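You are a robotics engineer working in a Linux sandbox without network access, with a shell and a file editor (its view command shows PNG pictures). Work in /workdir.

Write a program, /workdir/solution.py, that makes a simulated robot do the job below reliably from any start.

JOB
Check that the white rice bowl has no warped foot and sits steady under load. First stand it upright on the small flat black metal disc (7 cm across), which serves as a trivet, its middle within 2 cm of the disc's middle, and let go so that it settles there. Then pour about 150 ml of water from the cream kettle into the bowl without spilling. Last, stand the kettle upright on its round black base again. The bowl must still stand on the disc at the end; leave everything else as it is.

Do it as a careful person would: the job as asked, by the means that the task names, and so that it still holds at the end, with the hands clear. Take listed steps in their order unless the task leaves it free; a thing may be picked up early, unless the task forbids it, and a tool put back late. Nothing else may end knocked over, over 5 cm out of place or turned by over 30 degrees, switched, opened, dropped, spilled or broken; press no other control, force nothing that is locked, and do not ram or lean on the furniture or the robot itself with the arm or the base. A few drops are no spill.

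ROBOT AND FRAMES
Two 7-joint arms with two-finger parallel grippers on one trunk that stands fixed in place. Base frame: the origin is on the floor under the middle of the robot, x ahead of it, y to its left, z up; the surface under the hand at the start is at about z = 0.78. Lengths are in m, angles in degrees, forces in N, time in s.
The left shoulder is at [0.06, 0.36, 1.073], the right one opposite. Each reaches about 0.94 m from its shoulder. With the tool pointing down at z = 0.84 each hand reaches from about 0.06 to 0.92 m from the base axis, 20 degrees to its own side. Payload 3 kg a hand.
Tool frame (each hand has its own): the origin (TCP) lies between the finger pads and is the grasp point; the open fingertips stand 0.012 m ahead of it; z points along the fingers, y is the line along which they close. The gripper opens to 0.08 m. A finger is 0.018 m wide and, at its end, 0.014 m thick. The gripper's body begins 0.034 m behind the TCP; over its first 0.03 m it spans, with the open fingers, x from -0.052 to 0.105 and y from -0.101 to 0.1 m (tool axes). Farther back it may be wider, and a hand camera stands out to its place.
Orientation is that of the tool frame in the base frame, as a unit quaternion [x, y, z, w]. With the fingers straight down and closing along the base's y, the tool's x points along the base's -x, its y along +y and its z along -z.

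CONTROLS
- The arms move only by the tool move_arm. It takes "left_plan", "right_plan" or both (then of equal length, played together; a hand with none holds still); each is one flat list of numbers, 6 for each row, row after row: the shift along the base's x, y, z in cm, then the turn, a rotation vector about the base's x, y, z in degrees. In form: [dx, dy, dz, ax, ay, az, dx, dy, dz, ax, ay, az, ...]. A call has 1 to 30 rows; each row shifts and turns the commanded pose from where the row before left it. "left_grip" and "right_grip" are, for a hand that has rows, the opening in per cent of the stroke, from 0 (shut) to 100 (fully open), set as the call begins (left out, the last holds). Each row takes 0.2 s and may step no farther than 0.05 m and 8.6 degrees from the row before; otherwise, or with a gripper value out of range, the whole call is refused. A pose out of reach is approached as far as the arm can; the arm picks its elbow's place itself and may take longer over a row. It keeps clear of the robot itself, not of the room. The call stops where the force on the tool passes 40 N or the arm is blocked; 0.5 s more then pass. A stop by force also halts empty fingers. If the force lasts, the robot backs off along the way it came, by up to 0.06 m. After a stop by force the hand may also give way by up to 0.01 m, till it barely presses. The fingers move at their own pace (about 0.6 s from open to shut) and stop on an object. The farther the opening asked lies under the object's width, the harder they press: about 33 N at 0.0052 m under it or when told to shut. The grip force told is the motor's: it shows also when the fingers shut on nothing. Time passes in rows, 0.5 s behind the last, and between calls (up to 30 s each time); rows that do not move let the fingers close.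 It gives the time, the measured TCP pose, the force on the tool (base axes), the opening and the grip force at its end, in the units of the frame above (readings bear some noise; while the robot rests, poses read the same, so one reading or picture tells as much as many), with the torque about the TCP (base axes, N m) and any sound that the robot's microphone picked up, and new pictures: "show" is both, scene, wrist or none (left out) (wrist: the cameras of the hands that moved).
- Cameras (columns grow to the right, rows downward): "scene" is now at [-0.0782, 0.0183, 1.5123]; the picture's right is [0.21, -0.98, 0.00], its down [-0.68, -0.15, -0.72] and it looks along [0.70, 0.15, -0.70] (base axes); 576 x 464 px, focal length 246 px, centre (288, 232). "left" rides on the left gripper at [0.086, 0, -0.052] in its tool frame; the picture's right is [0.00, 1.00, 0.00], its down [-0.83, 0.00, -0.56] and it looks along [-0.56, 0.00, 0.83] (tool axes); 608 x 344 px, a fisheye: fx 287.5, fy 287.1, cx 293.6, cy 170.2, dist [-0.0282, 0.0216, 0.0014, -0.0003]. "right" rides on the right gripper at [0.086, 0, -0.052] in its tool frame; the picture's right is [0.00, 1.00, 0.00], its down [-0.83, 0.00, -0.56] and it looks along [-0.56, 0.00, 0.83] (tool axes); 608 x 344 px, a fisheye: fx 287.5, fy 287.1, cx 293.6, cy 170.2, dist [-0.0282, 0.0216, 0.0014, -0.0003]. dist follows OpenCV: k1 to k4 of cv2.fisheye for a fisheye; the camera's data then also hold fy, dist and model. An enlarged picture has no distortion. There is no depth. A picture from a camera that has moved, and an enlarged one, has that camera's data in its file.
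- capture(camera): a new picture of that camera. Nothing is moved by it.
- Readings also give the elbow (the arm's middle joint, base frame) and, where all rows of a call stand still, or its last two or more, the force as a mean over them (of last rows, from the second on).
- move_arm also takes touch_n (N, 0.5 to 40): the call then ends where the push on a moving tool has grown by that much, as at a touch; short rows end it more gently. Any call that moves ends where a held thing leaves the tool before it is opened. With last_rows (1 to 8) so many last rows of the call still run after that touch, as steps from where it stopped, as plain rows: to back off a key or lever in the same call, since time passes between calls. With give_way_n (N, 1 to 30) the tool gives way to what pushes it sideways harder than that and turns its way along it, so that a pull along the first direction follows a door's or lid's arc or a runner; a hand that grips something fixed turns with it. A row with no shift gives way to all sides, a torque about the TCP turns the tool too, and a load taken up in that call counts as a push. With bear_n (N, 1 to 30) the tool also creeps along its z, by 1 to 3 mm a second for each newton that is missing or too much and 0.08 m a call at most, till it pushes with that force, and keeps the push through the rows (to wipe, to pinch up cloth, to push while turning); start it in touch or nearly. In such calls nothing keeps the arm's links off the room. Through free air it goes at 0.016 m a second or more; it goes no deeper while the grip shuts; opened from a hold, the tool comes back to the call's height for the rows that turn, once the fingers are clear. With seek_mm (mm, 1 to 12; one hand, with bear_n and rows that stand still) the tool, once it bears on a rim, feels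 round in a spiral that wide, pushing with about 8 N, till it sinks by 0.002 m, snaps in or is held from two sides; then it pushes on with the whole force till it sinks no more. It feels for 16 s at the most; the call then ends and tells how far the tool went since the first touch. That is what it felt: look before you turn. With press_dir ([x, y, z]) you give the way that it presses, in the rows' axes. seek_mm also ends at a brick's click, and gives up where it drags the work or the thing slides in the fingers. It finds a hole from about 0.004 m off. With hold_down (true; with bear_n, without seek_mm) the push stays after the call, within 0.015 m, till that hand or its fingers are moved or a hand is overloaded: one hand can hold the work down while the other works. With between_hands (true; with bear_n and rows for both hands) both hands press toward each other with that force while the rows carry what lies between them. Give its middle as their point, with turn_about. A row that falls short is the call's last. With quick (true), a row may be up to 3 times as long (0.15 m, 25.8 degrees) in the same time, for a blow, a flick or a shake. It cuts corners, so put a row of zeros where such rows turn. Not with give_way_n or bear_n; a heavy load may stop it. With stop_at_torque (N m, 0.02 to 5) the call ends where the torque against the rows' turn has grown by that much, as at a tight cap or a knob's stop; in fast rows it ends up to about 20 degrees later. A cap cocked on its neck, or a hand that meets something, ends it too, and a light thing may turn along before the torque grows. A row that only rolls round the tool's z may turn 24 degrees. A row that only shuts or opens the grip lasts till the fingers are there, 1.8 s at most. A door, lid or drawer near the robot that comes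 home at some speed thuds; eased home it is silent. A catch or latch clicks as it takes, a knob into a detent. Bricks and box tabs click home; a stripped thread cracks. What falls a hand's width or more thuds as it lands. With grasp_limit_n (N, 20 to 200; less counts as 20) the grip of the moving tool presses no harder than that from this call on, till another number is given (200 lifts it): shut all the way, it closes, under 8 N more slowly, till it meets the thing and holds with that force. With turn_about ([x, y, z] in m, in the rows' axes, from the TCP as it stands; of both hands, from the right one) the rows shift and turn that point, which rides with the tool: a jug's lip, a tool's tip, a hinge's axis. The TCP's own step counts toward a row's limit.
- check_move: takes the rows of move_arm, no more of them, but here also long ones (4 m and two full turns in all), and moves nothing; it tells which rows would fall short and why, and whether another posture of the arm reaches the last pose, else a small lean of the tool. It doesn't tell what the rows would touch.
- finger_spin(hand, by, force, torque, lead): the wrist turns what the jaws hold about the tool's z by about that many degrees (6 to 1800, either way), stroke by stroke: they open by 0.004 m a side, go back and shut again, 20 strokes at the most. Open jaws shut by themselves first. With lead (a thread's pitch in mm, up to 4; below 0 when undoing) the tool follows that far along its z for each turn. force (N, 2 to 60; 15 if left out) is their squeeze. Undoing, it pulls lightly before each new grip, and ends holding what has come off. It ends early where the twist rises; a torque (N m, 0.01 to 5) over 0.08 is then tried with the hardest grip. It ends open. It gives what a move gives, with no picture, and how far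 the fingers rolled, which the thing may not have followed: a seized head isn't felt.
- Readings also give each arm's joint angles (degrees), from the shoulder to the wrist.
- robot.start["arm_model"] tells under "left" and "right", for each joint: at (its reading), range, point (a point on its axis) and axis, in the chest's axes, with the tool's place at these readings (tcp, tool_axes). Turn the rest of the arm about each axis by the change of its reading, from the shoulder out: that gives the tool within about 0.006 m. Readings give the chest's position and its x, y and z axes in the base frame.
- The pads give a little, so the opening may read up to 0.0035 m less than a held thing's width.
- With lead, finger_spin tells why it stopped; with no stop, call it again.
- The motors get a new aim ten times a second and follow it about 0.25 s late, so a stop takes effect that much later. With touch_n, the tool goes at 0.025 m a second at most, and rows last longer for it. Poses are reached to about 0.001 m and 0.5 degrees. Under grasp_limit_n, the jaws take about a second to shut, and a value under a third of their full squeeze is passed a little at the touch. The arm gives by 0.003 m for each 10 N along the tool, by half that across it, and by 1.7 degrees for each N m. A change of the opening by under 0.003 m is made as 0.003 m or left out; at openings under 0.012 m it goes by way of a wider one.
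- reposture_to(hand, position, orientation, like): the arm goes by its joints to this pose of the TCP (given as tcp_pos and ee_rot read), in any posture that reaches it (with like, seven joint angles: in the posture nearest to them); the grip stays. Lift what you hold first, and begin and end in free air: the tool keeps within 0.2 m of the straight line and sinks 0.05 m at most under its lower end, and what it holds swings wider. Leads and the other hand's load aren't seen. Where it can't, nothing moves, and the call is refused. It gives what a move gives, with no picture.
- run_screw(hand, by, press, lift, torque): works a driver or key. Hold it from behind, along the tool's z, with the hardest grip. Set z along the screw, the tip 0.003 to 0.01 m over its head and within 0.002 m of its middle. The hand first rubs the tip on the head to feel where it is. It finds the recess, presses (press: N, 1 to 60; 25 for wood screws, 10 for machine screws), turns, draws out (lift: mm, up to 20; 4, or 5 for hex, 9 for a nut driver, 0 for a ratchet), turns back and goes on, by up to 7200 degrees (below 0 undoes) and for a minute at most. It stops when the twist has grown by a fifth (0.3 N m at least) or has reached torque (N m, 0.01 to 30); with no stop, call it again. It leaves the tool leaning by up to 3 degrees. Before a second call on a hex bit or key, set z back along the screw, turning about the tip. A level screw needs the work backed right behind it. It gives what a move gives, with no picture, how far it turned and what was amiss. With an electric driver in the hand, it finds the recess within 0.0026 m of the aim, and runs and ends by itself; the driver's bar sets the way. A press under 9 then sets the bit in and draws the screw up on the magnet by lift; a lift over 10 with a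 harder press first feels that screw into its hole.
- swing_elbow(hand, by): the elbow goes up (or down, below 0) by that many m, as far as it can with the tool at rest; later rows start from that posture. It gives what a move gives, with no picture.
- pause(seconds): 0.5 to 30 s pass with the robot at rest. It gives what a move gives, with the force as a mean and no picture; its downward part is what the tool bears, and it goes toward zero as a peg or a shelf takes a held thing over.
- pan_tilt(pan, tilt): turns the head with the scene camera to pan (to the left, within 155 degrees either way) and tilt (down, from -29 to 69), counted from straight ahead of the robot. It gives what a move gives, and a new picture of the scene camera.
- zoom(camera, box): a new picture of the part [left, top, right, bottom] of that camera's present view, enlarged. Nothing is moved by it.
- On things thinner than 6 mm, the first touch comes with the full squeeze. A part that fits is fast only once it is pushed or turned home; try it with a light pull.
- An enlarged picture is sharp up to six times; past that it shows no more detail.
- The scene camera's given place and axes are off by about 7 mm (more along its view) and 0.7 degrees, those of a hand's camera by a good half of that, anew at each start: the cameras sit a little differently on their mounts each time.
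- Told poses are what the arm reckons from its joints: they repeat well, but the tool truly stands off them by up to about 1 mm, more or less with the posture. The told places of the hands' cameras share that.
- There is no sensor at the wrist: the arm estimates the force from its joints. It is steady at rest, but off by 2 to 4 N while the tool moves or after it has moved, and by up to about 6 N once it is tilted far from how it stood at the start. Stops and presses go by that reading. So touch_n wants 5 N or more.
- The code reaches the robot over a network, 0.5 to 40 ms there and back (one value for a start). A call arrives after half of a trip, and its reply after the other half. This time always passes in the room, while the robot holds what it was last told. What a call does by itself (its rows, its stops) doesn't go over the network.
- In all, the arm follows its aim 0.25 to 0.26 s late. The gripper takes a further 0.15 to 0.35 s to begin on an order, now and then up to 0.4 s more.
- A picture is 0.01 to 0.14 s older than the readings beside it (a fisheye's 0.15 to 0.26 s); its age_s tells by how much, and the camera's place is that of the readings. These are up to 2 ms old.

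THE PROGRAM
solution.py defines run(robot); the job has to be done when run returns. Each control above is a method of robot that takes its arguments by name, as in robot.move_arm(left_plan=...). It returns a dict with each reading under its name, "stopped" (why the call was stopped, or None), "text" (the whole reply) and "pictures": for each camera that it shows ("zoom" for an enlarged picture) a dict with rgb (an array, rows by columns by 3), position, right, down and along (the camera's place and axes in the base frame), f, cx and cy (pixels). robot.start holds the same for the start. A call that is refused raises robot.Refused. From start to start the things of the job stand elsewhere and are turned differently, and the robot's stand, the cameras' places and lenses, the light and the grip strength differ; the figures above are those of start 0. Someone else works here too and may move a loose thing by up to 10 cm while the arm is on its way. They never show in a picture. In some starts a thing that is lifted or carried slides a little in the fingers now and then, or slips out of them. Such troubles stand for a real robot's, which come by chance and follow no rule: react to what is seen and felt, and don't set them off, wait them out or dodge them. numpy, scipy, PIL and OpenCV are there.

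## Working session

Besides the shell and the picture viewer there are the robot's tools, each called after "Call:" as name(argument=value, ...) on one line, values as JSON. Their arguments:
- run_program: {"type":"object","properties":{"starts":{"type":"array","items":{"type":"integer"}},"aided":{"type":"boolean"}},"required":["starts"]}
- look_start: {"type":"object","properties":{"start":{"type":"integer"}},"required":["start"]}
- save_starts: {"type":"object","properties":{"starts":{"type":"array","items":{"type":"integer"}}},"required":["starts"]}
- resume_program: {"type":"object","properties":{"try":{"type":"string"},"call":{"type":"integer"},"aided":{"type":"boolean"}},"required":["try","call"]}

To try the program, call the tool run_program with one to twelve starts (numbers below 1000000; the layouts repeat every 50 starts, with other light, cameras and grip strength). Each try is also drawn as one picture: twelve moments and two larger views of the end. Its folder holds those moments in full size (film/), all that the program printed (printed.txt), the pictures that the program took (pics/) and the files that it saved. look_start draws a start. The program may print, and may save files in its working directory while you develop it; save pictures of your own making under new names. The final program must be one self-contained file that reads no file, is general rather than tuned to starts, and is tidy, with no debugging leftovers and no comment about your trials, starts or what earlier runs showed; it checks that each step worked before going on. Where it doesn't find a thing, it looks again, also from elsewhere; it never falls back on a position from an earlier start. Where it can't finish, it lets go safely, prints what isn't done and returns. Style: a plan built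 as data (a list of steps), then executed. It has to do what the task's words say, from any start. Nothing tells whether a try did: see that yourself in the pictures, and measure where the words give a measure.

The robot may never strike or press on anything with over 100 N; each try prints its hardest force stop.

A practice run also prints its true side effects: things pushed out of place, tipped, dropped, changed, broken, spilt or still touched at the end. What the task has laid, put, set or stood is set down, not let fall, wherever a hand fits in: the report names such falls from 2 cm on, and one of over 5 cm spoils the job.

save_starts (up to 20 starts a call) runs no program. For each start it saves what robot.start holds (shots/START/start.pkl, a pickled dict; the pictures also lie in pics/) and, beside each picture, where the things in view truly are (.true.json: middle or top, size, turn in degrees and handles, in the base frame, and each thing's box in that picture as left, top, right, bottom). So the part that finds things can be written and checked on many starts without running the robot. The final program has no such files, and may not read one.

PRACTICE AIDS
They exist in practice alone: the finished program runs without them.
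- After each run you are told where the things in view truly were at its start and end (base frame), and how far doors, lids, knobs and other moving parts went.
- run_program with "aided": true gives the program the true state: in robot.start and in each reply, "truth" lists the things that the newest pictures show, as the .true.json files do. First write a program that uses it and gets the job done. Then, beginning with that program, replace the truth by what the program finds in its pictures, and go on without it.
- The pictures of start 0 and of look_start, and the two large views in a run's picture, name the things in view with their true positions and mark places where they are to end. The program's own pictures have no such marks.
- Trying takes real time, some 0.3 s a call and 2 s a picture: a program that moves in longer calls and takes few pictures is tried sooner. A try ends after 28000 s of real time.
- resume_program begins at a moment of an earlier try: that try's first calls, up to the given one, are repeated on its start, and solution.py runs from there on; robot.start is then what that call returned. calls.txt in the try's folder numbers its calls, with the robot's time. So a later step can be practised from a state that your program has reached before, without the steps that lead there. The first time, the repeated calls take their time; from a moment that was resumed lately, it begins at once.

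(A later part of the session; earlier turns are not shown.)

```bash
cd /workdir; cat src/a*.py src/b*.py 2>/dev/null || (for f in $(ls src/*.py | head -2); do cat $f; done)
```

```text
"""Stand the rice bowl on the trivet, pour 150 ml of water into it, put the kettle back.

Lengths are in m and angles in degrees, in the base frame unless a tool frame is named.
A pose is a pair (position, rotation matrix); most helpers also take stacks of them.
"""
from contextlib import suppress
from types import SimpleNamespace

import cv2
import numpy as np
from scipy.ndimage import distance_transform_edt, map_coordinates
from scipy.spatial.transform import Rotation

TABLE = 0.78
UP = np.array([0.0, 0.0, 1.0])
HANDS = ("left", "right")
SIDE = {"left": 1, "right": -1}

BOWL_RADIUS, BOWL_HEIGHT = 0.065, 0.063
PINCH_RADIUS, PINCH_HEIGHT, PINCH_DIP = 0.0585, 0.049, 73
DISC_RADIUS, DISC_HEIGHT = 0.035, 0.0165
SEAT = TABLE + 0.016                            # height of the kettle's foot on its base
KNOB_OUT, KNOB_HEIGHT = 0.013, 0.224            # from the middle of the kettle's foot
HOOK_OUT, HOOK_HEIGHT = 0.102, 0.105
LIP = np.array([0.0775, 0.0, 0.184])
BAR, BAR_IN_HAND = np.array([-0.125, 0.0, 0.113]), np.array([0.009, 0.0, -0.019])
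WEDGED = 9.5                                    # how far the upright kettle leans forward in the hand
LAST_DIP = 106


class Trouble(Exception):
    """A step cannot be finished."""


# ---------------------------------------------------------------- geometry

def heading(angle):
    a = np.radians(angle)
    return np.stack([np.cos(a), np.sin(a), np.zeros_like(a)], -1)


def bearing(v):
    return np.degrees(np.arctan2(v[..., 1], v[..., 0]))


def wrap(angle):
    return (angle + 180) % 360 - 180


def spin(axis, angle):
    a = np.radians(angle)
    i, j = (axis + 1) % 3, (axis + 2) % 3
    R = np.zeros(np.shape(a) + (3, 3))
    R[..., axis, axis] = 1
    R[..., i, i] = R[..., j, j] = np.cos(a)
    R[..., j, i], R[..., i, j] = np.sin(a), -np.sin(a)
    return R


def tool_axes(yaw, dip, roll=0):
    """Fingers toward yaw and dip below level; at roll 0 the camera is on top."""
    level = np.array([[0.0, 0.0, 1.0], [0.0, -1.0, 0.0], [1.0, 0.0, 0.0]])
    return spin(2, yaw) @ spin(1, dip) @ level @ spin(2, roll)


def at_height(place, z):
    return np.array([place[0], place[1], z])


def raised(pose, by):
    return pose[0] + by * UP, pose[1]


def backed(pose, by):
    return pose[0] - by * pose[1][..., 2], pose[1]


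def apart(a, b):
    return np.hypot(a[0] - b[0], a[1] - b[1])


def tilt(R):
    return np.degrees(np.arccos(np.minimum(R[..., 2, 2], 1)))


def dip_of(R):
    return np.degrees(np.arctan2(-R[2, 2], R[2, 0]))


def unit(v):
    return v / np.linalg.norm(v, axis=-1, keepdims=True)


def swing(a, b):
    """The least rotation that takes the direction a to the direction b, if they are near."""
    return Rotation.from_rotvec(np.cross(unit(a), unit(b))).as_matrix()


def vectors(*parts):
    return np.stack(np.broadcast_arrays(*parts), -1)


def ring(radius, z, count):
    return radius * heading(np.arange(count) * 360 / count) + z * UP


def home_pose(hand):
    """High up at the arm's own side, out of the head's view of the counter."""
    return np.array([0.32, 0.52 * SIDE[hand], 1.28]), tool_axes(0, 90, 180)


def pinch_pose(foot, yaw, roll):
    """Fingers astride the wall of a bowl, on the side opposite yaw."""
    return foot + PINCH_HEIGHT * UP - PINCH_RADIUS * heading(yaw), tool_axes(yaw, PINCH_DIP, roll)


def knob_pose(foot, spout, yaw, dip):
    """Fingers round the lid's knob of a kettle whose spout points that way."""
    return foot + KNOB_HEIGHT * UP + KNOB_OUT * heading(spout), tool_axes(yaw, dip, 180)


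def hook_pose(foot, spout):
    """Level fingers that shut round the handle, with its bar caught behind the pads."""
    return foot + HOOK_HEIGHT * UP - HOOK_OUT * heading(spout), tool_axes(spout, 0)


def hooked_kettle(lean, slide=0.0, swivel=0.0, roll=0.0):
    """The pose of the hooked kettle in the tool frame."""
    R = tool_axes(0, -lean, roll).swapaxes(-1, -2) @ spin(2, swivel)
    return BAR_IN_HAND - R @ BAR - R[..., 2] * np.asarray(slide)[..., None], R


def usual_hang(dip):
    """The hooked kettle swings back in the hand in two stages as the hand tips forward."""
    return hooked_kettle(np.interp(dip, [57, 71, 81, 94], [WEDGED, -4, -4, -17]))


def pour_pose(bowl, yaw, dip, hang):
    """The lip a little short of the bowl's middle, as low as the kettle's foot allows."""
    R = tool_axes(yaw, dip)
    z = TABLE + np.interp(tilt(R @ hang[1]), [45, 55, 70, 78], [0.2, 0.16, 0.132, 0.12])
    return vectors(bowl[0], bowl[1], z) - 0.026 * heading(yaw) - R @ (hang[0] + hang[1] @ LIP), R
# ---------------------------------------------------------------- arm model and route planning

def rods(*parts):
    """Balls (centres, radii) along rods given as (one end, other end, radius, count)."""
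    centres = [a + (b - a) * s for a, b, _, n in parts for s in np.linspace(0, 1, n)]
    return np.stack(centres, -2), np.array([r for _, _, r, n in parts for _ in range(n)])


def tool_rods(*parts):
    return rods(*[(np.array(a), np.array(b), r, n) for a, b, r, n in parts])


GRIPPER = (((0, 0, -0.215), (0, 0, -0.11), 0.05, 3), ((-0.05, 0, -0.125), (0.05, 0, -0.125), 0.04, 2),
           ((0, -0.075, -0.066), (0, 0.075, -0.066), 0.034, 5), ((0.09, 0, -0.06), (0.09, 0, -0.06), 0.028, 1))
PALM = tool_rods(*GRIPPER)
OPEN_HAND = tool_rods(*GRIPPER, ((0, -0.04, -0.005), (0, 0.04, -0.005), 0.018, 2))


def kettle_in_hand(dip):
    p, R = usual_hang(dip)
    parts = [((0, 0, 0.075), (0, 0, 0.135), 0.07, 2), ((-0.06, 0.1, 0.02), (0.013, 0, 0.21), 0.02, 2),
             *zip(ring(0.065, 0.015, 6), ring(0.048, 0.185, 6), [0.02] * 6, [2] * 6)]
    return tool_rods(*GRIPPER, *[(p + R @ a, p + R @ b, r, n) for a, b, r, n in parts])


def bowl_in_hand(roll):
    p, R = pinch_pose(np.zeros(3), 0, roll)
    return tool_rods(*GRIPPER, *[((c - p) @ R, (c - p) @ R, 0.02, 1) for c in ring(0.047, 0.055, 8)])


class Arm:
    """Kinematics of one arm, for many postures (rad) at once."""

    def __init__(self, start, hand):
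        model = start["arm_model"][hand]
        chest, origin = np.array(start["chest axes"]).T, np.array(start["chest position"])
        axes = np.array(model["axis"]) @ chest.T
        self.hand = hand
        self.zero = np.radians(model["at"])
        self.low, self.high = np.radians(model["range"]).T
        self.low[[3, 5]] = np.radians([24, -5])     # short of a straight elbow and a straight wrist
        self.points = np.array(model["point"]) @ chest.T + origin
        self.axes = axes / np.linalg.norm(axes, axis=1, keepdims=True)
        self.tcp = np.array(model["tcp"]) @ chest.T + origin
        self.tool = Rotation.from_matrix(chest @ np.array(model["tool_axes"]).T).as_matrix()

    def forward(self, q):
        """The tool's pose, and a point and the direction of each joint's axis."""
        R, shift = np.eye(3), np.zeros(q.shape[:-1] + (3,))
        points, axes = [], []
        for i, (point, axis) in enumerate(zip(self.points, self.axes)):
            points.append(R @ point + shift)
            K, turn = np.cross(np.eye(3), axis), (q[..., i] - self.zero[i])[..., None, None]
            R = R @ (np.eye(3) + np.sin(turn) * K + (1 - np.cos(turn)) * (K @ K))
            shift = points[-1] - R @ point
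            axes.append(R @ axis)
        return R @ self.tcp + shift, R @ self.tool, np.stack(points, -2), np.stack(axes, -2)

    def toward(self, q, p, R):
        """One least-motion step toward the pose, and how far off the tool was before it."""
        tcp, tool, points, axes = self.forward(q)
        error = np.concatenate([p - tcp, 0.3 * Rotation.from_matrix(R @ tool.swapaxes(1, 2)).as_rotvec()], 1)
        J = np.concatenate([np.cross(axes, tcp[:, None] - points), 0.3 * axes], 2)
        step = (J @ np.linalg.solve(J.swapaxes(1, 2) @ J + 2e-5 * np.eye(6), error[..., None]))[..., 0]
        step *= np.minimum(1, 0.4 / (np.abs(step).max(1, keepdims=True) + 1e-9))
        return np.clip(q + step, self.low, self.high), np.linalg.norm(error, axis=1)

    def glide(self, q, pose):
        """The postures along a straight move to the pose, and the worst miss on the way."""
        p0, R0 = self.forward(q)[:2]
        turn = Rotation.from_matrix(pose[1] @ R0.swapaxes(1, 2)).as_rotvec()
        length = np.maximum(np.linalg.norm(pose[0] - p0, axis=1) / 0.07, np.linalg.norm(turn, axis=1) / 0.25)
        steps = int(np.quantile(length, 0.8)) + 1
        track, miss = [q], np.zeros(len(q))
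        for s in np.arange(1, steps + 1) / steps:
            p, R = p0 + s * (pose[0] - p0), Rotation.from_rotvec(s * turn).as_matrix() @ R0
            for _ in range(3):
                q, error = self.toward(q, p, R)
            track.append(q)
            miss = np.maximum(miss, error)
        return np.array(track), miss

    def balls(self, q, shape=OPEN_HAND):
        """Balls that cover the arm from the elbow on, then the given shape in its tool frame."""
        tcp, tool, points, axes = self.forward(q)
        elbow, hinge, wrist = points[..., 3, :], axes[..., 3, :], points[..., 5, :]
        fore = axes[..., 4, :] * np.sign(((wrist - elbow) * axes[..., 4, :]).sum(-1, keepdims=True))
        bulge = -SIDE[self.hand] * axes[..., 5, :]
        centres, radii = rods((points[..., 2, :], elbow, 0.075, 1),
                              (elbow - 0.05 * hinge, elbow + 0.05 * hinge, 0.075, 2),
                              (wrist - 0.36 * fore, wrist - 0.18 * fore, 0.065, 3),
                              (wrist - 0.18 * fore + 0.05 * bulge, wrist + 0.075 * bulge, 0.055, 4),
                              (wrist, wrist, 0.06, 1))
        held = tcp[..., None, :] + shape[0] @ tool.swapaxes(-1, -2)
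        return np.concatenate([centres, held], -2), np.concatenate([radii, shape[1]])

    def obstacles(self, q):
        """Distance functions of the whole arm at rest, for the other one to keep clear of."""
        shoulder, elbow = self.forward(q)[2][[1, 3]]
        return [cluster(self.balls(q)), cluster(rods((shoulder - 0.2 * UP, shoulder, 0.13, 2), (shoulder, elbow, 0.1, 4)))]


def prism(beside, top):
    """Distance function of an upright body, from that of its outline on the counter."""
    def distance(points):
        out, over = beside(points[..., 0], points[..., 1]), points[..., 2] - top
        return np.where((out > 0) & (over > 0), np.hypot(out, over), np.maximum(out, over))
    return distance


def post(place, radius, top):
    return prism(lambda x, y: np.hypot(x - place[0], y - place[1]) - radius, top)


def block(low, high):
    """Distance function of a box."""
    def distance(points):
        out = np.maximum(np.array(low) - points, points - np.array(high))
        return np.linalg.norm(np.maximum(out, 0), axis=-1) + np.minimum(out.max(-1), 0)
    return distance


def cluster(balls):
    """Distance function of a set of balls."""
    centres, radii = balls[0].reshape(-1, 3), np.resize(balls[1], balls[0].size // 3)

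    def distance(points):
        squares = (points ** 2).sum(-1)[..., None] + (centres ** 2).sum(-1) - 2 * points @ centres.T
        return (np.sqrt(np.maximum(squares, 0)) - radii).min(-1)
    return distance


COUNTER = block((0.24, -2, 0), (2, 2, TABLE - 0.01))
KEEP_OUT = [block((0.98, -2, 0), (2, 2, 3)),                  # the wall behind the counter
            block((0.6, 0.49, 0), (2, 2, TABLE + 0.28)),      # the corner with the microwave
            post((-0.15, 0.0), 0.1, 2.0)]                     # the robot's own neck


class Trial:
    """Many variants of one arm's route, simulated side by side. Margins are in m."""

    def __init__(self, arm, q, count):
        self.arm, self.q = arm, np.tile(q, (count, 1))
        self.margin, self.cost = np.ones(count), np.zeros(count)

    def through(self, poses, shape, obstacles):
        arm = self.arm
        for pose in poses:
            track, miss = arm.glide(self.q, pose)
            centres, radii = arm.balls(track[1:], shape)
            gaps = [(distance(centres) - radii).min((0, 2)) for distance in obstacles]
            own = post(arm.points[1], 0.08, arm.points[1][2] + 0.09)(centres[:, :, 8:]) - radii[8:]
            room = np.minimum(track[1:] - arm.low, arm.high - track[1:]).min((0, 2))
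            jumps = np.abs(np.diff(track, axis=0))
            margins = np.array(gaps + [own.min((0, 2)), room / 7, (0.6 - jumps.max((0, 2))) / 4, 0.06 - 20 * miss])
            self.margin = np.minimum(self.margin, margins.min(0))
            self.cost += (np.maximum(1 - margins / 0.05, 0) ** 3).sum(0) + 0.004 * np.linalg.norm(jumps, axis=2).sum(0)
            self.q = track[-1]


def search(rate, bounds, count, rounds, guess=None):
    """The parameters within the bounds that rate best, and their rating (differential evolution)."""
    random = np.random.default_rng(0)
    low, high = np.array(bounds, float).T
    x = random.uniform(low, high, (3 * count, len(low)))
    if guess is not None:
        x[0] = guess
    scores = rate(*x.T)
    for k in range(rounds):
        elite = np.argsort(-scores)[:count // 6]
        a, b, c = x[random.choice(elite, (3, count))]
        new = np.clip(a + 0.6 * (b - c) + random.normal(0, 0.04 * 0.75 ** k, a.shape) * (high - low), low, high)
        x, scores = np.vstack([x[elite], new]), np.concatenate([scores[elite], rate(*new.T)])
    return x[scores.argmax()], scores.max()
```

```bash
cd /workdir; cat src/c*.py src/d*.py
```

```text
# ---------------------------------------------------------------- pictures and outline fitting

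class Picture:
    """A picture whose layers are read at points in space."""

    def __init__(self, data, shift=0):
        self.data = data
        self.eye = np.array(data["position"]) + shift
        self.axes = np.array([data["right"], data["down"], data["along"]])
        rgb = cv2.GaussianBlur(np.asarray(data["rgb"], np.float32), (0, 0), 0.6)
        grey, logs = rgb.mean(2), np.log(cv2.GaussianBlur(rgb, (0, 0), 0.8) + 20)
        self.layers = {"bright": grey / np.percentile(grey, 80), "red": logs[..., 0],
                       "warm": logs[..., 0] - logs[..., 2], "green": logs[..., 1] - logs[..., ::2].mean(2)}

    def project(self, points):
        data = self.data
        x, y, z = np.moveaxis((points - self.eye) @ self.axes.T, -1, 0)
        if data.get("model") == "fisheye":
            out = np.hypot(x, y) + 1e-9
            angle = np.arctan2(out, z)
            scale = angle * np.polyval([*data["dist"][::-1], 1], angle ** 2) / out
        else:
            scale = 1 / np.maximum(z, 1e-3)
        return data["cx"] + data["f"] * x * scale, data["cy"] + data.get("fy", data["f"]) * y * scale

    def read(self, layer, points):
        """The layer's value at each point; NaN outside the picture."""
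        u, v = self.project(points)
        return map_coordinates(self.layers[layer], [v, u], order=1, cval=np.nan)

    def box(self, centre, radius):
        """The part of the picture that holds a ball."""
        u, v = self.project(centre)
        half = radius * self.data["f"] / ((centre - self.eye) @ self.axes[2])
        height, width = self.layers["bright"].shape
        box = np.clip([u - 1.25 * half, v - half, u + 1.25 * half, v + half], 0, [width, height] * 2)
        return [int(edge) for edge in box]


def polyline(corners, count):
    """Evenly spaced points along a line through the corners, and its direction at them."""
    corners = np.array(corners, float)
    run = np.concatenate([[0], np.cumsum(np.linalg.norm(np.diff(corners, axis=0), axis=1))])
    at = (np.arange(count) + 0.5) / count * run[-1]
    before, after = (np.stack([np.interp(at + d, run, c) for c in corners.T], 1) for d in (-5e-4, 5e-4))
    return (before + after) / 2, after - before


def edge(corners, count, eye, inside):
    """Points along a line, and the normals that lead away from the inside as the eye sees it."""
    points, tangents = polyline(corners, count)
    normals = unit(np.cross(tangents, points - eye))
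    return points, normals * np.sign((normals * (points - inside)).sum(1, keepdims=True))


def circle(radius, z, eye, count):
    return edge(ring(radius, z, 60)[np.arange(61) % 60], count, eye, z * UP)


def silhouette(profile, eye, count):
    """The outline of a convex round body, given as (radius, height) pairs."""
    points = np.concatenate([ring(r, z, 60) for r, z in profile])
    view = unit(points.mean(0) - eye)
    across = np.linalg.svd(view[None])[2][1:]
    flat = (points - eye) @ across.T / ((points - eye) @ view)[:, None]
    hull = cv2.convexHull(np.float32(1000 * flat), returnPoints=False)[:, 0]
    return edge(points[np.append(hull, hull[0])], count, eye, points.mean(0))


def where(outline, keep):
    chosen = keep(outline[0])
    return outline[0][chosen], outline[1][chosen]


def fit(picture, model, pose, spans, widths=(0.005, 0.002, 0.0007)):
    """Lays a model on a picture, from coarse to fine. model(eye) lists (outline, layer, step of the
    layer along the normals); pose(*offsets) places it, for offsets within the spans. Returns the
    best pose and how well it matches, up to 1."""
    spans = np.array(spans, float)
    best, reach, free = 0 * spans, spans, np.count_nonzero(spans)
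    for width in widths:
        p, R = pose(*best)
        eye = (picture.eye - p) @ R
        edges = model(eye)
        width = max(width, 1.3 * np.linalg.norm(eye) / picture.data["f"])

        def placed(points, offsets):
            p, R = pose(*offsets)
            return p[..., None, :] + points @ R.swapaxes(-1, -2)

        def match(*offsets):
            votes = np.concatenate([np.tanh((picture.read(layer, placed(points + width * normals, offsets))
                                             - picture.read(layer, placed(points - width * normals, offsets))) / step)
                                    for (points, normals), layer, step in edges], 1)
            return np.nansum(votes, 1) / np.maximum(np.isfinite(votes).sum(1), 0.6 * votes.shape[1])

        bounds = np.stack([np.maximum(best - reach, -spans), np.minimum(best + reach, spans)], 1)
        best, quality = search(match, bounds, 50 * free, 3 * free + 4, best)
        # The next round keeps each offset to where it moves the outline by a few widths.
        rays = unit(placed(edges[0][0][0], (best + np.vstack([0 * spans, np.diag(spans)])).T) - picture.eye)
        moved = np.linalg.norm(rays[1:] - rays[0], axis=-1).mean(1) * np.linalg.norm(eye)
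        reach = spans / np.maximum(moved / (2 * width), 1)
    return (*pose(*best), quality)
# ---------------------------------------------------------------- how the things look
# Each model is given about the middle of the thing's foot, the kettle's with its spout along x.

POOL = np.array([(0.024, 0.054, 5), (0.0348, 0.045, 26), (0.0466, 0.033, 88), (0.0514, 0.0275, 129),
                 (0.0546, 0.0216, 180), (0.0585, 0.012, 272)]).T    # radius, depth under the rim, ml
HANDLE = [(-0.068, 0, 0.178), (-0.1, 0, 0.181), (-0.113, 0, 0.173), (-0.121, 0, 0.162),
          (-0.126, 0, 0.065), (-0.117, 0, 0.0515), (-0.105, 0, 0.044), (-0.084, 0, 0.04)]
SWITCH = np.array([(0.107, -0.013, 0.022), (0.1255, -0.013, 0.021), (0.1255, 0.013, 0.021),
                   (0.107, 0.013, 0.022)]) @ spin(2, 120).T


def pads_model(eye):
    """The dark pads of the open fingers, in the tool frame."""
    corners = np.array([(0.009, 0.0405, 0.0089), (0.009, 0.0495, 0.0089), (0.009, 0.0495, -0.0056),
                        (0.009, 0.0396, -0.0146), (0.009, 0.0346, -0.0146)])
    return [(edge(corners * (1, side, 1), 30, eye, (0.009, 0.04 * side, -0.005)), "bright", 0.4) for side in (1, -1)]


def bowl_model(eye):
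    """Bluer inside than the counter, with a bright band for a rim."""
    outer, inner = circle(0.0652, 0.062, eye, 50), circle(0.0615, 0.061, eye, 50)
    return [(outer, "warm", 0.04), (outer, "bright", -0.08), (inner, "bright", 0.08)]


def disc_model(eye):
    return [(silhouette([(0.034, 0.007), (0.0347, 0.0127), (0.004, DISC_HEIGHT)], eye, 50), "bright", 0.5)]


def base_model(eye):
    """The front of the base, which a kettle on it does not hide."""
    outline = silhouette([(0.0885, -0.014), (0.0885, 0.005)], eye, 70)
    return [(where(outline, lambda p: p @ unit(eye * (1, 1, 0)) > -0.02), "bright", 0.5)]


def kettle_model(eye):
    """Both sides of the handle, the flanks, the lid, the black band round the foot and the switch."""
    bar, along = polyline(HANDLE, 36)
    across = unit(np.cross(along, bar - eye))
    body = silhouette([(0.08, 0.02), (0.061, 0.19)], eye, 70)
    return [((bar + 0.012 * across, across), "bright", 0.3), ((bar - 0.012 * across, -across), "bright", 0.3),
            (where(body, lambda p: abs(p[:, 2] - 0.105) < 0.078), "warm", -0.1),
            (silhouette([(0.0595, 0.1978), (0.045, 0.2035), (0.02, 0.208)], eye, 50), "bright", 0.3),
            (where(circle(0.08, 0.02, eye, 60), lambda p: p @ unit(eye * (1, 1, 0)) > 0.04), "bright", -0.4),
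            (edge(SWITCH, 12, eye, SWITCH.mean(0)), "bright", 0.3)]


def mount_error(picture, tool):
    """How far a hand camera sits from its told place (tool frame), by where it sees its own fingers."""
    p, R = tool
    seen, _, quality = fit(picture, pads_model, lambda *shift: (p - vectors(*shift) @ R.T, R), [0.012] * 3)
    return (p - seen) @ R if quality > 0.4 else np.zeros(3)


# Each thing's model, the least match that counts, and the height and radius of a ball round it.
LOOKS = {"bowl": (bowl_model, 0.27, 0.055, 0.08), "disc": (disc_model, 0.48, 0.01, 0.06),
         "base": (base_model, 0.35, 0.0, 0.11), "kettle": (kettle_model, 0.3, 0.11, 0.15)}


def best_match(name, picture, place, reach, depth=0, tip=0, yaw=0, turn=0):
    """The pose of a thing within reach of the place, and how well it matches. It may also be nearer
    or farther by depth, tipped by tip, and turned from yaw by turn."""
    model, _, height, _ = LOOKS[name]
    view = unit(place + height * UP - picture.eye)

    def pose(dx, dy, along, about_x, about_y, by):
        R = spin(0, about_x) @ spin(1, about_y) @ spin(2, yaw + by)
        return place + vectors(dx, dy, height) + np.multiply.outer(along, view) - height * R[..., 2], R
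    return fit(picture, model, pose, [reach, reach, depth, tip, tip, turn])


def accepted(name, match, visible=1.0):
    p, R, quality = match
    if quality < visible * LOOKS[name][1]:
        raise Trouble(f"the {name} is not where it should be")
    return p, R


def locate(name, picture, place, reach, visible=1.0, **freedom):
    return accepted(name, best_match(name, picture, place, reach, **freedom), visible)


def held_bowl(picture, tool, roll):
    """The pose of the bowl in the hand whose camera took the picture. It may have swung or slid."""
    wall, axes = pinch_pose(np.zeros(3), 0, roll)

    def pose(swung, leaning, dy, dz):
        R = tool[1] @ spin(1, swung) @ spin(0, leaning) @ axes.T
        return tool[0] + vectors(0.0, dy, dz) @ tool[1].T - R @ wall, R
    return accepted("bowl", fit(picture, bowl_model, pose, [25, 6, 0.002, 0.01], (0.002, 0.001, 0.0007)), 0.6)


def held_kettle(picture, tool, quick=False):
    """How the kettle hangs in the hand whose camera took the picture: its pose in the tool frame."""
    def pose(lean, slide, swivel, roll, dy, dz):
        p, R = hooked_kettle(lean, slide, swivel, roll)
        return tool[0] + (p + vectors(0.0, dy, dz)) @ tool[1].T, tool[1] @ R
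    spans = [22, 0.045, 10] + ([0, 0, 0] if quick else [8, 0.004, 0.006])
    p, R = accepted("kettle", fit(picture, kettle_model, pose, spans), 0.5)
    return (p - tool[0]) @ tool[1], tool[1].T @ R


def water_in(picture, bowl):
    """The ml in a bowl at that pose, by the width of the bluer pool in it."""
    axis = bowl[1][:, 2]
    rim = bowl[0] + BOWL_HEIGHT * axis
    warm, red = (picture.read(layer, rim + ring(0.057, 0, 90)) for layer in ("warm", "red"))
    covered = (picture.layers["warm"] > np.nanpercentile(warm, 25) + 0.1) | (
        picture.layers["red"] < np.nanpercentile(red, 60) - 0.7)
    picture.layers["pool"] = np.where(cv2.dilate(np.uint8(covered), np.ones((7, 7))), np.nan,
                                      cv2.GaussianBlur(picture.layers["warm"], (0, 0), 1.2))

    def votes(radius, dx, dy, width):
        centre = rim + 0.035 * (axis - UP) + vectors(dx, dy, 0.0) - np.interp(radius, *POOL[:2])[:, None] * axis
        outer, inner = (centre[:, None] + ring(1, 0, 90) * (radius + d)[:, None, None] for d in (width, -width))
        rays = picture.eye - outer
        through = outer + rays * ((rim - outer) @ axis / (rays @ axis))[..., None]
        step = np.tanh((picture.read("pool", outer) - picture.read("pool", inner)) / 0.04)
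        return np.where(np.linalg.norm(through - rim, axis=-1) < 0.06, step, np.nan)

    def match(*pool):
        both = np.concatenate([votes(*pool, width) for width in (0.001, 0.0025)], 1)
        return np.nansum(both, 1) / np.maximum(np.isfinite(both).sum(1), 60)

    if np.isfinite(votes(np.array([0.052]), 0.0, 0.0, 0.001)).mean() < 0.2:
        raise Trouble("the inside of the bowl is hidden")
    best, quality = search(match, [POOL[0, [0, -1]], (-0.0015, 0.0015), (-0.0015, 0.0015)], 100, 6)
    return np.interp(best[0], POOL[0], POOL[2]) if quality > 0.35 else 0.0


# Where, seen along x, a thing shows (1) or does not show (-1) a kind of colour.
SIGNS = {
    "bowl": [("pale", 1, ring(0.048, 0.058, 10)), ("pale", 1, ring(0.02, 0.05, 4)), ("pale", -1, ring(0.088, 0.05, 14))],
    "disc": [("dark", 1, ring(0.02, 0.014, 8)), ("dark", -1, ring(0.052, 0.008, 14))],
    "kettle": [("cream", 1, np.concatenate([ring(0.03, z, 4) for z in (0.04, 0.08, 0.12)])),
               ("cream", -1, np.array([(0, y, z) for y in (-0.095, 0.095) for z in (0.06, 0.14)])),
               ("dark", 1, ring(0.085, 0.015, 12)[4:9]), ("dark", 1, ring(0.03, 0.215, 5))],
    "urn": [("dark", 1, ring(0.11, 0.02, 18)[6:13]), ("dark", 1, ring(0.11, 0.07, 18)[6:13]),
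            ("dark", -1, ring(0.15, 0.0, 18)[6:13]), ("dark", -1, ring(0.11, 0.14, 18)[7:12])]}


class Overview:
    """A picture of the whole counter, sorted by colour against the counter's own."""
    CORNER, CELL = np.array([0.26, -0.7, TABLE]), 0.008

    def __init__(self, picture):
        self.picture = picture
        self.grid = self.CORNER + self.CELL * vectors(*np.indices((90, 190)), 0)
        counter = {name: np.nanmedian(picture.read(name, self.grid[10:60, 50:140])) for name in picture.layers}
        bright = picture.layers["bright"] / counter["bright"]
        warm, green = (picture.layers[name] - counter[name] for name in ("warm", "green"))
        cream = (bright > 0.55) & (abs(warm - 0.27) < 0.17) & (abs(green) < 0.1)
        kinds = {"dark": bright < 0.45, "cream": cream,
                 "pale": (bright > 0.7) & (abs(warm + 0.11) < 0.088) & (abs(green) < 0.04),
                 "plain": (abs(bright - 1) < 0.25) & (np.hypot(warm, green) < 0.06),
                 "coloured": (np.hypot(warm, 1.5 * green) > 0.25) & ~cream}
        picture.layers.update({name: np.float32(mask) for name, mask in kinds.items()})

    def candidates(self, name, count=3):
        """The places on the counter that look most like the thing's foot, best first."""
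        places = self.grid[:, :165].reshape(-1, 3)
        facing = spin(2, bearing(places - self.picture.eye)).swapaxes(1, 2)
        score = sum(sign * np.nan_to_num(self.picture.read(kind, places[:, None] + points @ facing)).mean(1)
                    for kind, sign, points in SIGNS[name])
        for _ in range(count):
            best = places[score.argmax()]
            near = np.linalg.norm(places - best, axis=1) < 0.06
            yield places[near & (score > score.max() - 0.1)].mean(0)
            score[near] = -9

    def clutter(self):
        """Distance function of the coloured things of about a mug's height."""
        taken = np.all([self.picture.read("coloured", self.grid + z * UP) > 0.5 for z in (0.02, 0.06)], 0)
        on_counter = np.maximum.accumulate(self.picture.read("plain", self.grid) > 0.9)
        free = distance_transform_edt(~(taken & on_counter)) * self.CELL
        cells = lambda x, y: [(x - self.CORNER[0]) / self.CELL, (y - self.CORNER[1]) / self.CELL]
        return prism(lambda x, y: map_coordinates(free, cells(x, y), order=1, mode="nearest"), TABLE + 0.1)
```

```bash
cd /workdir; cat src/e*.py src/f*.py
```

```text
# ---------------------------------------------------------------- the robot

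HEAD_DEPTH = 0.08


class Rig:
    """The robot and its latest readings."""

    def __init__(self, robot):
        self.robot, self.readings = robot, robot.start
        self.arms = {hand: Arm(robot.start, hand) for hand in HANDS}
        self.mounts = {hand: mount_error(Picture(robot.start["pictures"][hand]), self.pose(hand)) for hand in HANDS}
        self.head, self.head_error = None, np.zeros(3)

    def pose(self, hand):
        turn = Rotation.from_quat(self.readings[hand + "_ee_rot"])
        return np.array(self.readings[hand + "_tcp_pos"]), turn.as_matrix()

    def posture(self, hand):
        return np.radians(self.readings[hand + "_joint angles"])

    def opening(self, hand):
        return self.readings[hand + "_opening"]

    def play(self, hand, rows, grip=None, **options):
        """Plays rows. Tells whether a touch ended them; any other stop is trouble."""
        if grip is not None:
            options[hand + "_grip"] = grip
        for first in range(0, len(rows), 30):
            plan = {hand + "_plan": np.ravel(rows[first:first + 30]).tolist()}
            self.readings = self.robot.move_arm(**plan, **options)
            stopped = self.readings["stopped"]
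            if stopped and "as was asked" in stopped:
                return True
            if stopped:
                raise Trouble(f"the {hand} arm stopped: {stopped}")
        return False

    def move(self, hand, *poses, step=0.03, turn=6, start=None, **options):
        """Goes straight from pose to pose, by at most step and turn a row. Tells whether a touch ended it."""
        rows = []
        for (p0, R0), (p, R) in zip((start or self.pose(hand),) + poses, poses):
            rotation = Rotation.from_matrix(R @ R0.T).as_rotvec(degrees=True)
            count = int(max(np.linalg.norm(p - p0) / step, np.linalg.norm(rotation) / turn)) + 1
            rows += [np.concatenate([100 * (p - p0), rotation]) / count] * count
        touched = self.play(hand, rows, **options)
        if not touched and np.linalg.norm(self.pose(hand)[0] - poses[-1][0]) > 0.02:
            raise Trouble(f"the {hand} hand fell short of its aim")
        return touched

    def grip(self, hand, percent, **options):
        self.play(hand, np.zeros((9, 6)), grip=percent, **options)
        return self.opening(hand)

    def rest(self, seconds):
        self.readings = self.robot.pause(seconds=seconds)

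    def picture(self, hand):
        return Picture(self.readings["pictures"][hand], self.pose(hand)[1] @ self.mounts[hand])

    def look(self, hand):
        self.play(hand, np.zeros((2, 6)), show="wrist")
        return self.picture(hand)

    def turn_head(self, pan, down):
        self.readings = self.robot.pan_tilt(pan=pan, tilt=down)
        self.head = Picture(self.readings["pictures"]["scene"], self.head_error)

    def zoom(self, centre, radius):
        """An enlarged head picture of a ball in space."""
        reply = self.robot.zoom(camera="scene", box=self.head.box(centre, radius))
        return Picture(reply["pictures"]["zoom"], self.head_error)

    def spot(self, name, place, reach, yaws=(0,), **freedom):
        """The pose of a thing near the place and at its height, by the head. The head's own place is
        least sure along its view, so the distance comes from that height and not from the thing's size."""
        height, size = LOOKS[name][2:]
        picture = self.zoom(place + height * UP, size + reach)
        matches = [best_match(name, picture, place, reach, HEAD_DEPTH, yaw=yaw, **freedom) for yaw in yaws]
        p, R = accepted(name, max(matches, key=lambda match: match[2]))
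        ray = p + height * R[:, 2] - picture.eye
        return p + ray * (place[2] - p[2]) / ray[2], R

    def true_head(self, error):
        """Corrects the head camera's place by how far a hand found a thing from where the head saw it."""
        self.head_error = self.head_error + error
        self.head = Picture(self.head.data, self.head_error)
# ---------------------------------------------------------------- routes
# A route is a list of legs (poses, shape of the hand and its load, obstacles). Its free
# parameters are chosen by simulating the arm along it.

CARRY_HEIGHT = 0.03
HOOK_BACK = 0.075
LONGEST_STROKE = 48


def kettle_obstacles(foot):
    return [post(foot, 0.135, SEAT + 0.175), post(foot, 0.06, SEAT + 0.2)]


def bowl_obstacle(foot):
    return post(foot, BOWL_RADIUS, foot[2] + BOWL_HEIGHT)


def sight(place, eye, first):
    """The head's line of sight to a place, as an obstacle that begins some way from it."""
    view = unit(eye - place)
    return cluster(rods((place + first * view, place + 0.7 * view, 0.025, 14)))


def bowl_route(scene, hand, roll, yaw, last_yaw, detour):
    pinch = pinch_pose(scene.bowl, yaw, roll)
    lifted = pinch_pose(at_height(scene.bowl, TABLE + CARRY_HEIGHT), yaw, roll)
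    over, R = pinch_pose(at_height(scene.disc, TABLE + CARRY_HEIGHT), last_yaw, roll)
    beside = over - 0.06 * R[..., 0]            # from here the camera sees the disc past the bowl
    midway = (lifted[0] + beside) / 2 + np.cross(UP, beside - lifted[0]) * np.asarray(detour)[..., None]
    around = [COUNTER, scene.clutter, *kettle_obstacles(scene.kettle)]
    return [([raised(pinch, 0.2)], OPEN_HAND, around),
            ([pinch], PALM, around),
            ([lifted, (midway, tool_axes((yaw + last_yaw) / 2, PINCH_DIP, roll)), (beside, R)], bowl_in_hand(roll), around),
            ([(over, R)], bowl_in_hand(roll), around),
            ([raised((over, R), 0.2), home_pose(hand)], OPEN_HAND, around)]


BOWL_BOUNDS = [(-75, 75), (-100, 100), (-0.4, 0.4)]


def twist_route(scene, hand, by, yaw, dip):
    """Turns the kettle on its base by the lid's knob, in strokes that the wrist can make."""
    count = int(np.ceil(abs(by) / LONGEST_STROKE))
    strokes = [[knob_pose(scene.kettle, scene.spout + by / count * (k + s), yaw + by / count * (s - 0.5), dip)
                for s in np.linspace(0, 1, 4)] for k in range(count)]
    around = [COUNTER, scene.clutter, *kettle_obstacles(scene.kettle)]
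    return [([raised(backed(strokes[0][0], 0.12), 0.06)], OPEN_HAND, around),
            *[(stroke, PALM, around) for stroke in strokes],
            ([raised(backed(strokes[-1][-1], 0.12), 0.06), home_pose(hand)], OPEN_HAND, around)]


TWIST_BOUNDS = [(-70, 70), (50, 88)]


def kettle_route(scene, hand, spout, x, y, z, yaw, dip, wait_x, wait_y, wait_z, wait_yaw, last_turn):
    hook = hook_pose(scene.kettle, spout)
    ready, wedged = backed(hook, HOOK_BACK), (hook[0], tool_axes(spout, -WEDGED))
    waiting = vectors(wait_x, wait_y, wait_z), tool_axes(wait_yaw, 20)
    pouring = [pour_pose(scene.bowl, wait_yaw + last_turn, d, usual_hang(d)) for d in (35, 55, 70, 82, 94, 101)]
    around = [COUNTER, scene.clutter, bowl_obstacle(scene.bowl)]
    watched = around[:2] + [sight(scene.bowl + 0.04 * UP, scene.eye, 0.2)]
    return [([(vectors(x, y, z), tool_axes(yaw, dip)), raised(ready, 0.15)], OPEN_HAND,
             around + kettle_obstacles(scene.kettle)),
            ([ready, hook, wedged], PALM, around),
            ([raised(wedged, 0.04), backed(raised(hook, 0.1), 0.04)], PALM, around),
            ([waiting], kettle_in_hand(0), around),
            ([waiting], kettle_in_hand(0), [sight(scene.kettle, scene.eye, 0.05)]),
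            (pouring[:1], kettle_in_hand(0), around),
            (pouring[1:2], kettle_in_hand(0), watched),
            (pouring[2:4], kettle_in_hand(75), watched),
            (pouring[4:], kettle_in_hand(94), watched)]


KETTLE_BOUNDS = [(-50, 50), (0.3, 0.65), (-0.4, 0.4), (1.1, 1.35), (-100, 100), (20, 70),
                 (0.42, 0.72), (-0.4, 0.45), (1.05, 1.3), (-100, 100), (-100, 100)]


def best_route(rig, scene, route, choices, bounds, count=40, rounds=3, price=lambda *free: 0):
    """Tries each choice (a hand and fixed arguments); returns the arguments of the route with most room."""
    found = []
    for hand, *fixed in choices:
        other = HANDS[hand == "left"]
        room = KEEP_OUT + [post(scene.urn, 0.16, TABLE + 0.44), *rig.arms[other].obstacles(rig.posture(other))]

        def trial(*free):
            result = Trial(rig.arms[hand], rig.posture(hand), len(free[0]))
            for poses, shape, obstacles in route(scene, hand, *fixed, *free):
                result.through(poses, shape, room + obstacles)
            return result

        free, score = search(lambda *x: -trial(*x).cost - price(*x), bounds, count, rounds)
        found.append((score, trial(*free[:, None]).margin[0], (hand, *fixed, *free)))
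    _, margin, arguments = max(found)
    if margin < -0.02:
        raise Trouble("no free route for either arm")
    return arguments
```

```bash
cd /workdir; cat src/g*.py
```

```text
# ---------------------------------------------------------------- the job

WANTED_ML, SHORT_ML = 150, 138
STOP_LEVELS = [128, 158, 158]       # a first, rippled pool looks smaller than it is; the others top it up
HEAD_POSES = [(5, 45), (25, 50), (-15, 50), (5, 62)]


class Job:
    """The steps of the job. Each checks its own result and raises Trouble if it is not there."""

    def __init__(self, robot):
        self.rig = Rig(robot)
        self.scene = SimpleNamespace()
        self.hand, self.route, self.load = None, None, None
        self.trail = []                 # the working hand's way back to its home pose
        self.covered = False            # whether the bowl has been let go over the disc
        self.placed = False             # whether it stands well on it
        self.seated = True              # whether the kettle stands well on its base
        self.water, self.tilts = 0.0, []

    def go(self, *poses, **options):
        self.trail += [self.rig.pose(self.hand), *poses[:-1]]
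        return self.rig.move(self.hand, *poses, **options)

    def go_back(self, mark=0, **options):
        if self.trail[mark:]:
            self.rig.move(self.hand, *self.trail[mark:][::-1], **options)
            del self.trail[mark:]

    def reach(self, pose, name):
        if self.go(pose, step=0.01, touch_n=8):
            raise Trouble(f"the hand touched something on its way to the {name}")

    def let_go(self):
        """Sets down what the hand holds, where it came from, and takes the hand home."""
        if self.load == "kettle":
            self.lower_kettle()
        elif self.load == "bowl":
            if self.rig.opening(self.hand) > 0.002:
                self.go_back(self.mark, step=0.02, turn=4)
                self.lower_bowl(raised(self.rig.pose(self.hand), -CARRY_HEIGHT - 0.005))
            self.release_bowl()
        elif self.trail:
            self.rig.grip(self.hand, 60)
        self.go_back()

    # ------------------------------------------------------------ looking round

    def clear_view(self):
        for hand in HANDS:
            p, home = self.rig.pose(hand)[0], home_pose(hand)
            if apart(p, home[0]) > 0.02:
                self.rig.move(hand, (np.array([0.38, p[1], home[0][2]]), home[1]), home, step=0.04)

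    def find(self, view, name, z, **freedom):
        """The pose of a thing at the first likely place that a close look bears out."""
        for place in view.candidates(name):
            with suppress(Trouble):
                return self.rig.spot(name, at_height(place, z), 0.04, **freedom)

    def bowl_stands(self):
        """Whether the head still sees the bowl where it was stood on the disc."""
        with suppress(Trouble):
            return apart(self.rig.spot("bowl", self.scene.bowl, 0.02, tip=10)[0], self.scene.bowl) < 0.012

    def survey(self):
        rig, scene = self.rig, self.scene
        for pan, down in HEAD_POSES:
            rig.turn_head(pan, down)
            view = Overview(rig.head)
            self.placed = self.placed and self.bowl_stands()
            if not self.placed:
                disc = self.find(view, "disc", TABLE)
                bowl = self.find(view, "bowl", TABLE + (0 if disc else DISC_HEIGHT), tip=12 * self.covered)
                if not bowl or not (disc or self.covered):
                    continue
                scene.bowl, scene.disc = bowl[0], at_height((disc or bowl)[0], TABLE)
            kettle = self.find(view, "kettle", SEAT, yaws=range(0, 360, 60), turn=35)
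            if kettle:
                self.see_kettle(kettle)
                scene.urn, scene.clutter, scene.eye = next(view.candidates("urn")), view.clutter(), rig.head.eye
                return
        raise Trouble("the bowl, the disc or the kettle is not to be seen")

    def see_kettle(self, pose):
        self.scene.kettle, self.scene.spout = pose[0], bearing(pose[1][:, 0])

    def look_at_kettle(self, reach, turn):
        picture = self.rig.look(self.hand)
        self.see_kettle(locate("kettle", picture, self.scene.kettle, reach, yaw=self.scene.spout, turn=turn))
        return picture

    # ------------------------------------------------------------ the bowl

    def pick_bowl(self):
        rig, scene = self.rig, self.scene
        self.route = best_route(rig, scene, bowl_route, [(h, roll) for h in HANDS for roll in (90, -90)], BOWL_BOUNDS)
        self.hand, roll, yaw = self.route[:3]
        pinch = pinch_pose(scene.bowl, yaw, roll)
        wall = pinch[0] - scene.bowl
        self.go(raised(pinch, 0.2), backed(pinch, 0.11), grip=50)
        error = locate("bowl", rig.look(self.hand), scene.bowl, 0.06, tip=12 * self.covered)[0] - scene.bowl
        self.go(backed(pinch_pose(scene.bowl + error, yaw, roll), 0.045))
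        foot, axes = locate("bowl", rig.look(self.hand), scene.bowl + error, 0.015, depth=0.015, tip=12)
        rig.true_head(at_height(error, 0))
        scene.bowl, scene.disc = foot + axes @ wall - wall, scene.disc + at_height(error, 0)
        self.reach(pinch_pose(scene.bowl, yaw, roll), "bowl")
        if not 0.002 < rig.grip(self.hand, 0) < 0.012:
            raise Trouble("the fingers missed the bowl's wall")
        self.load, self.mark = "bowl", len(self.trail)
        rig.move(self.hand, raised(rig.pose(self.hand), CARRY_HEIGHT), step=0.01)

    def over_disc(self, picture):
        """The tool's pose that holds the bowl level over the disc, however it hangs in the fingers."""
        p, R = self.rig.pose(self.hand)
        if self.rig.opening(self.hand) < 0.002:
            raise Trouble("the bowl has slipped out of the fingers")
        foot, axes = held_bowl(picture, (p, R), self.route[1])
        level = swing(axes[:, 2], UP)
        return at_height(self.scene.disc, TABLE + CARRY_HEIGHT) + level @ (p - foot), level @ R

    def lower_bowl(self, down):
        """Lowers the bowl till it bears on something. Tells how far above the aim that was."""
        self.rig.move(self.hand, down, step=0.003, touch_n=5)
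        return self.rig.pose(self.hand)[0][2] - down[0][2]

    def release_bowl(self):
        rig, hand = self.rig, self.hand
        there = rig.pose(hand)
        rig.grip(hand, 40)
        self.load = None
        self.trail[1:] = [raised(there, 0.2)]
        rig.move(hand, backed(there, 0.04), step=0.012)
        rig.move(hand, backed(there, 0.11))

    def place_bowl(self):
        rig, scene, hand = self.rig, self.scene, self.hand
        self.go(*bowl_route(scene, *self.route)[2][0][1:], step=0.02, turn=4)
        picture = rig.look(hand)
        scene.disc = locate("disc", picture, scene.disc, 0.06, visible=0.7)[0]
        self.go(self.over_disc(picture), step=0.012, turn=3)
        over = self.over_disc(rig.look(hand))
        self.go(over, step=0.012, turn=3)
        self.covered = True
        height = self.lower_bowl(raised(over, -CARRY_HEIGHT))
        self.release_bowl()
        scene.bowl, axes = locate("bowl", rig.look(hand), scene.disc + DISC_HEIGHT * UP, 0.025, depth=0.02, tip=15)
        if apart(scene.bowl, scene.disc) > 0.012 or tilt(axes) > 10 or height < 0.006:
            raise Trouble("the bowl does not stand well on the disc")
        self.go_back()
        rig.true_head(scene.bowl - rig.spot("bowl", scene.bowl, 0.03, tip=10)[0])
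        self.placed = True

    # ------------------------------------------------------------ the kettle

    def turn_kettle(self):
        rig, scene = self.rig, self.scene
        if not self.placed:
            raise Trouble("the bowl has left its place on the disc")

        self.bowl_seen = locate("bowl", rig.zoom(scene.bowl + 0.04 * UP, 0.1), scene.bowl, 0.015, depth=HEAD_DEPTH, tip=10)

        def price(spout, *free):
            twisting = np.abs(wrap(spout - scene.spout)) * (1 if self.seated else 100)
            return 0.001 * (twisting + np.abs(free[-2] - spout) + np.abs(free[-1]))
        self.route = best_route(rig, scene, kettle_route, [(hand,) for hand in HANDS], KETTLE_BOUNDS, 160, 12, price)
        for _ in range(3):
            by = wrap(self.route[1] - scene.spout)
            if abs(by) < 8 or not self.seated:
                return
            self.twist(1.05 * by)
            self.see_kettle(rig.spot("kettle", scene.kettle, 0.03, [scene.spout + by], turn=40))
        raise Trouble("the kettle does not turn on its base")

    def twist(self, by):
        rig, scene = self.rig, self.scene
        route = best_route(rig, scene, twist_route, [(hand, by) for hand in HANDS], TWIST_BOUNDS)
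        self.hand = route[0]
        self.go(*twist_route(scene, *route)[0][0], grip=60)
        self.look_at_kettle(0.04, 0)
        self.go(backed(twist_route(scene, *route)[1][0][0], 0.05))
        self.look_at_kettle(0.012, 0)
        _, *strokes, (away, _) = [poses for poses, _, _ in twist_route(scene, *route)]
        for first, *arc in strokes:
            rig.move(self.hand, raised(rig.pose(self.hand), 0.008), backed(first, 0.012))
            self.reach(first, "lid's knob")
            if not 0.015 < rig.grip(self.hand, 0) < 0.03:
                raise Trouble("the fingers missed the lid's knob")
            self.trail[1:] = [away, backed(arc[-1], 0.05)]
            rig.move(self.hand, *arc, turn=4)
            rig.grip(self.hand, 60)
        self.go_back()

    def lift_kettle(self):
        rig, scene = self.rig, self.scene
        hand = self.hand = self.route[0]
        self.base_seen = rig.spot("base", scene.kettle, 0.03)[0]
        self.go(*kettle_route(scene, hand, scene.spout, *self.route[2:])[0][0], grip=70)
        self.look_at_kettle(0.04, 15)
        self.go(backed(hook_pose(scene.kettle, scene.spout), HOOK_BACK))
        scene.base = locate("base", self.look_at_kettle(0.012, 6), scene.kettle, 0.03, visible=0.6)[0]
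        self.reach(hook_pose(scene.kettle, scene.spout), "handle")
        rig.grip(hand, 0, grasp_limit_n=20, give_way_n=6)
        if rig.grip(hand, 0, grasp_limit_n=200) > 0.004:
            raise Trouble("the fingers did not shut behind the handle")
        self.load, self.mark = "kettle", len(self.trail)
        self.seated = False
        wedged = rig.pose(hand)[0], tool_axes(scene.spout, -WEDGED)
        rig.move(hand, wedged, raised(wedged, 0.04), step=0.006, turn=1.5)
        if self.kettle_foot()[2] < SEAT + 0.02:
            raise Trouble("the kettle has slid in the hand")
        rig.move(hand, kettle_route(scene, hand, scene.spout, *self.route[2:])[2][0][-1], step=0.02, turn=3)

    def kettle_foot(self):
        picture = self.rig.look(self.hand)
        p, R = self.rig.pose(self.hand)
        self.hang = held_kettle(picture, (p, R))
        return p + R @ self.hang[0]

    def carry_kettle(self):
        scene = self.scene
        self.go(*kettle_route(scene, self.hand, scene.spout, *self.route[2:])[3][0], step=0.02, turn=3)
        self.kettle_foot()
        self.tip(35, step=0.02, turn=3)

    def tip(self, dip, **pace):
        """Tips the hand with the kettle's lip over the bowl, and notes how far the kettle was tipped before."""
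        rig, hand = self.rig, self.hand
        self.tilts[len(self.trail):] = []
        self.tilts += [tilt(rig.pose(hand)[1] @ self.hang[1])] * (len(self.trail) + 1 - len(self.tilts))
        self.go(pour_pose(self.scene.bowl, sum(self.route[-2:]), dip, self.hang), show="wrist", **pace)
        self.hang = held_kettle(rig.picture(hand), rig.pose(hand), quick=True)

    def gauge(self):
        return water_in(self.rig.zoom(self.scene.bowl + 0.04 * UP, 0.1), self.bowl_seen)

    def pour_to(self, level, dry_dip):
        """Tips the kettle on whenever the water runs too slowly, till the pool is about to reach the level.
        No water is expected short of dry_dip."""
        rig, hand = self.rig, self.hand
        flow, step = 0, 3 if self.water == 0 else 1
        while self.water + flow < level:
            dip, missing, then = dip_of(rig.pose(hand)[1]), level - self.water, rig.readings["t"]
            if flow > min(missing / 4, 15):
                step = 0.7
                rig.rest(0.5)
            elif dip < LAST_DIP:
                step = min(1.4 * step, np.clip(missing / 30, 1.5, 3))
                self.tip(dip + np.clip(dry_dip - dip, step, 4), step=0.01, turn=1.5)
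            else:
                return
            lapse = rig.readings["t"] - then
            water = self.gauge() or self.water + flow * lapse
            flow, self.water = max(water - self.water, 0) / lapse, water

    def pour(self):
        rig, hand = self.rig, self.hand
        self.tip(46, step=0.015, turn=2)
        self.follow_bowl()
        dry_dip = 0
        for level in STOP_LEVELS:
            self.pour_to(level, dry_dip)
            dry_dip = dip_of(rig.pose(hand)[1]) - 2
            low = np.flatnonzero(np.array(self.tilts) < tilt(rig.pose(hand)[1] @ self.hang[1]) - 5)
            self.go_back(low[-1], step=0.02, turn=3.5)
            rig.rest(0.5)
            self.kettle_foot()
            self.water = self.gauge()
            if self.water >= SHORT_ML:
                return
        raise Trouble(f"only {self.water:.0f} ml are in the bowl")

    def follow_bowl(self):
        """Makes sure that the bowl has not stirred since the head saw it unhidden."""
        foot, axes = self.bowl_seen
        picture = self.rig.zoom(foot + 0.04 * UP, 0.1)
        accepted("bowl", fit(picture, bowl_model, lambda dx, dy: (foot + vectors(dx, dy, 0.0), axes), [0.002] * 2), 0.7)

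    def lower_kettle(self):
        """Stands the held kettle on its base, lets go and backs off."""
        rig, hand, scene = self.rig, self.hand, self.scene
        self.go_back(self.mark, step=0.02, turn=3)
        for height, step in ((0.02, 0.012), (-0.005, 0.004)):
            self.kettle_foot()
            R = swing(rig.pose(hand)[1] @ self.hang[1][:, 2], UP) @ rig.pose(hand)[1]
            p = scene.base + height * UP - R @ self.hang[0]
            rig.move(hand, (at_height(p, max(p[2], rig.pose(hand)[0][2] - 0.05)), R), (p, R), step=step, turn=2)
        hook = rig.pose(hand)[0], tool_axes(scene.spout, 0)
        rig.move(hand, hook, turn=1.5)
        rig.grip(hand, 70)
        self.load = None
        del self.trail[self.mark - 1:]
        rig.move(hand, backed(hook, HOOK_BACK), step=0.012)

    def return_kettle(self):
        rig, scene = self.rig, self.scene
        if len(self.trail) > self.mark + 1:
            self.go_back(self.mark + 1, step=0.02, turn=3.5)
            with suppress(Trouble):
                shift = rig.spot("base", self.base_seen, 0.11)[0] - self.base_seen
                scene.base = scene.base + shift * (np.linalg.norm(shift) > 0.004)
        self.lower_kettle()
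        scene.kettle = scene.base
        picture = self.look_at_kettle(0.02, 8)
        if apart(scene.kettle, locate("base", picture, scene.base, 0.02, visible=0.6)[0]) > 0.008:
            raise Trouble("the kettle does not stand well on its base")
        self.seated = True
        self.go_back()

    def check_end(self):
        if not self.placed:
            raise Trouble("the bowl has left its place on the disc")


def always(job):
    return True


def bowl_astray(job):
    return not job.placed


def water_short(job):
    return job.water < SHORT_ML


def kettle_wanted(job):
    return water_short(job) or not job.seated


PLAN = [  # what is to be done, how, and when it is still needed
    ("clear the view of the counter", Job.clear_view, always),
    ("find the things", Job.survey, bowl_astray),
    ("pick up the bowl", Job.pick_bowl, bowl_astray),
    ("stand the bowl on the disc", Job.place_bowl, bowl_astray),
    ("look at the things again", Job.survey, always),
    ("turn the kettle's handle toward a hand", Job.turn_kettle, kettle_wanted),
    ("lift the kettle", Job.lift_kettle, kettle_wanted),
    ("carry the kettle to the bowl", Job.carry_kettle, water_short),
    ("pour 150 ml into the bowl", Job.pour, water_short),
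    ("stand the kettle on its base", Job.return_kettle, lambda job: not job.seated),
    ("look at the result", Job.survey, always),
    ("check that the bowl still stands on the disc", Job.check_end, always),
]


def run(robot):
    job = Job(robot)
    for _ in range(6):
        try:
            for name, step, needed in PLAN:
                if needed(job):
                    step(job)
            print(f"Done: the bowl stands on the disc with about {job.water:.0f} ml, the kettle on its base.")
            return
        except (Trouble, robot.Refused) as trouble:
            print(f"Could not {name}: {trouble}.")
        try:
            job.let_go()
        except (Trouble, robot.Refused) as trouble:
            print(f"Could not take the hand back: {trouble}.")
            break
    print("Not done:", name)
```

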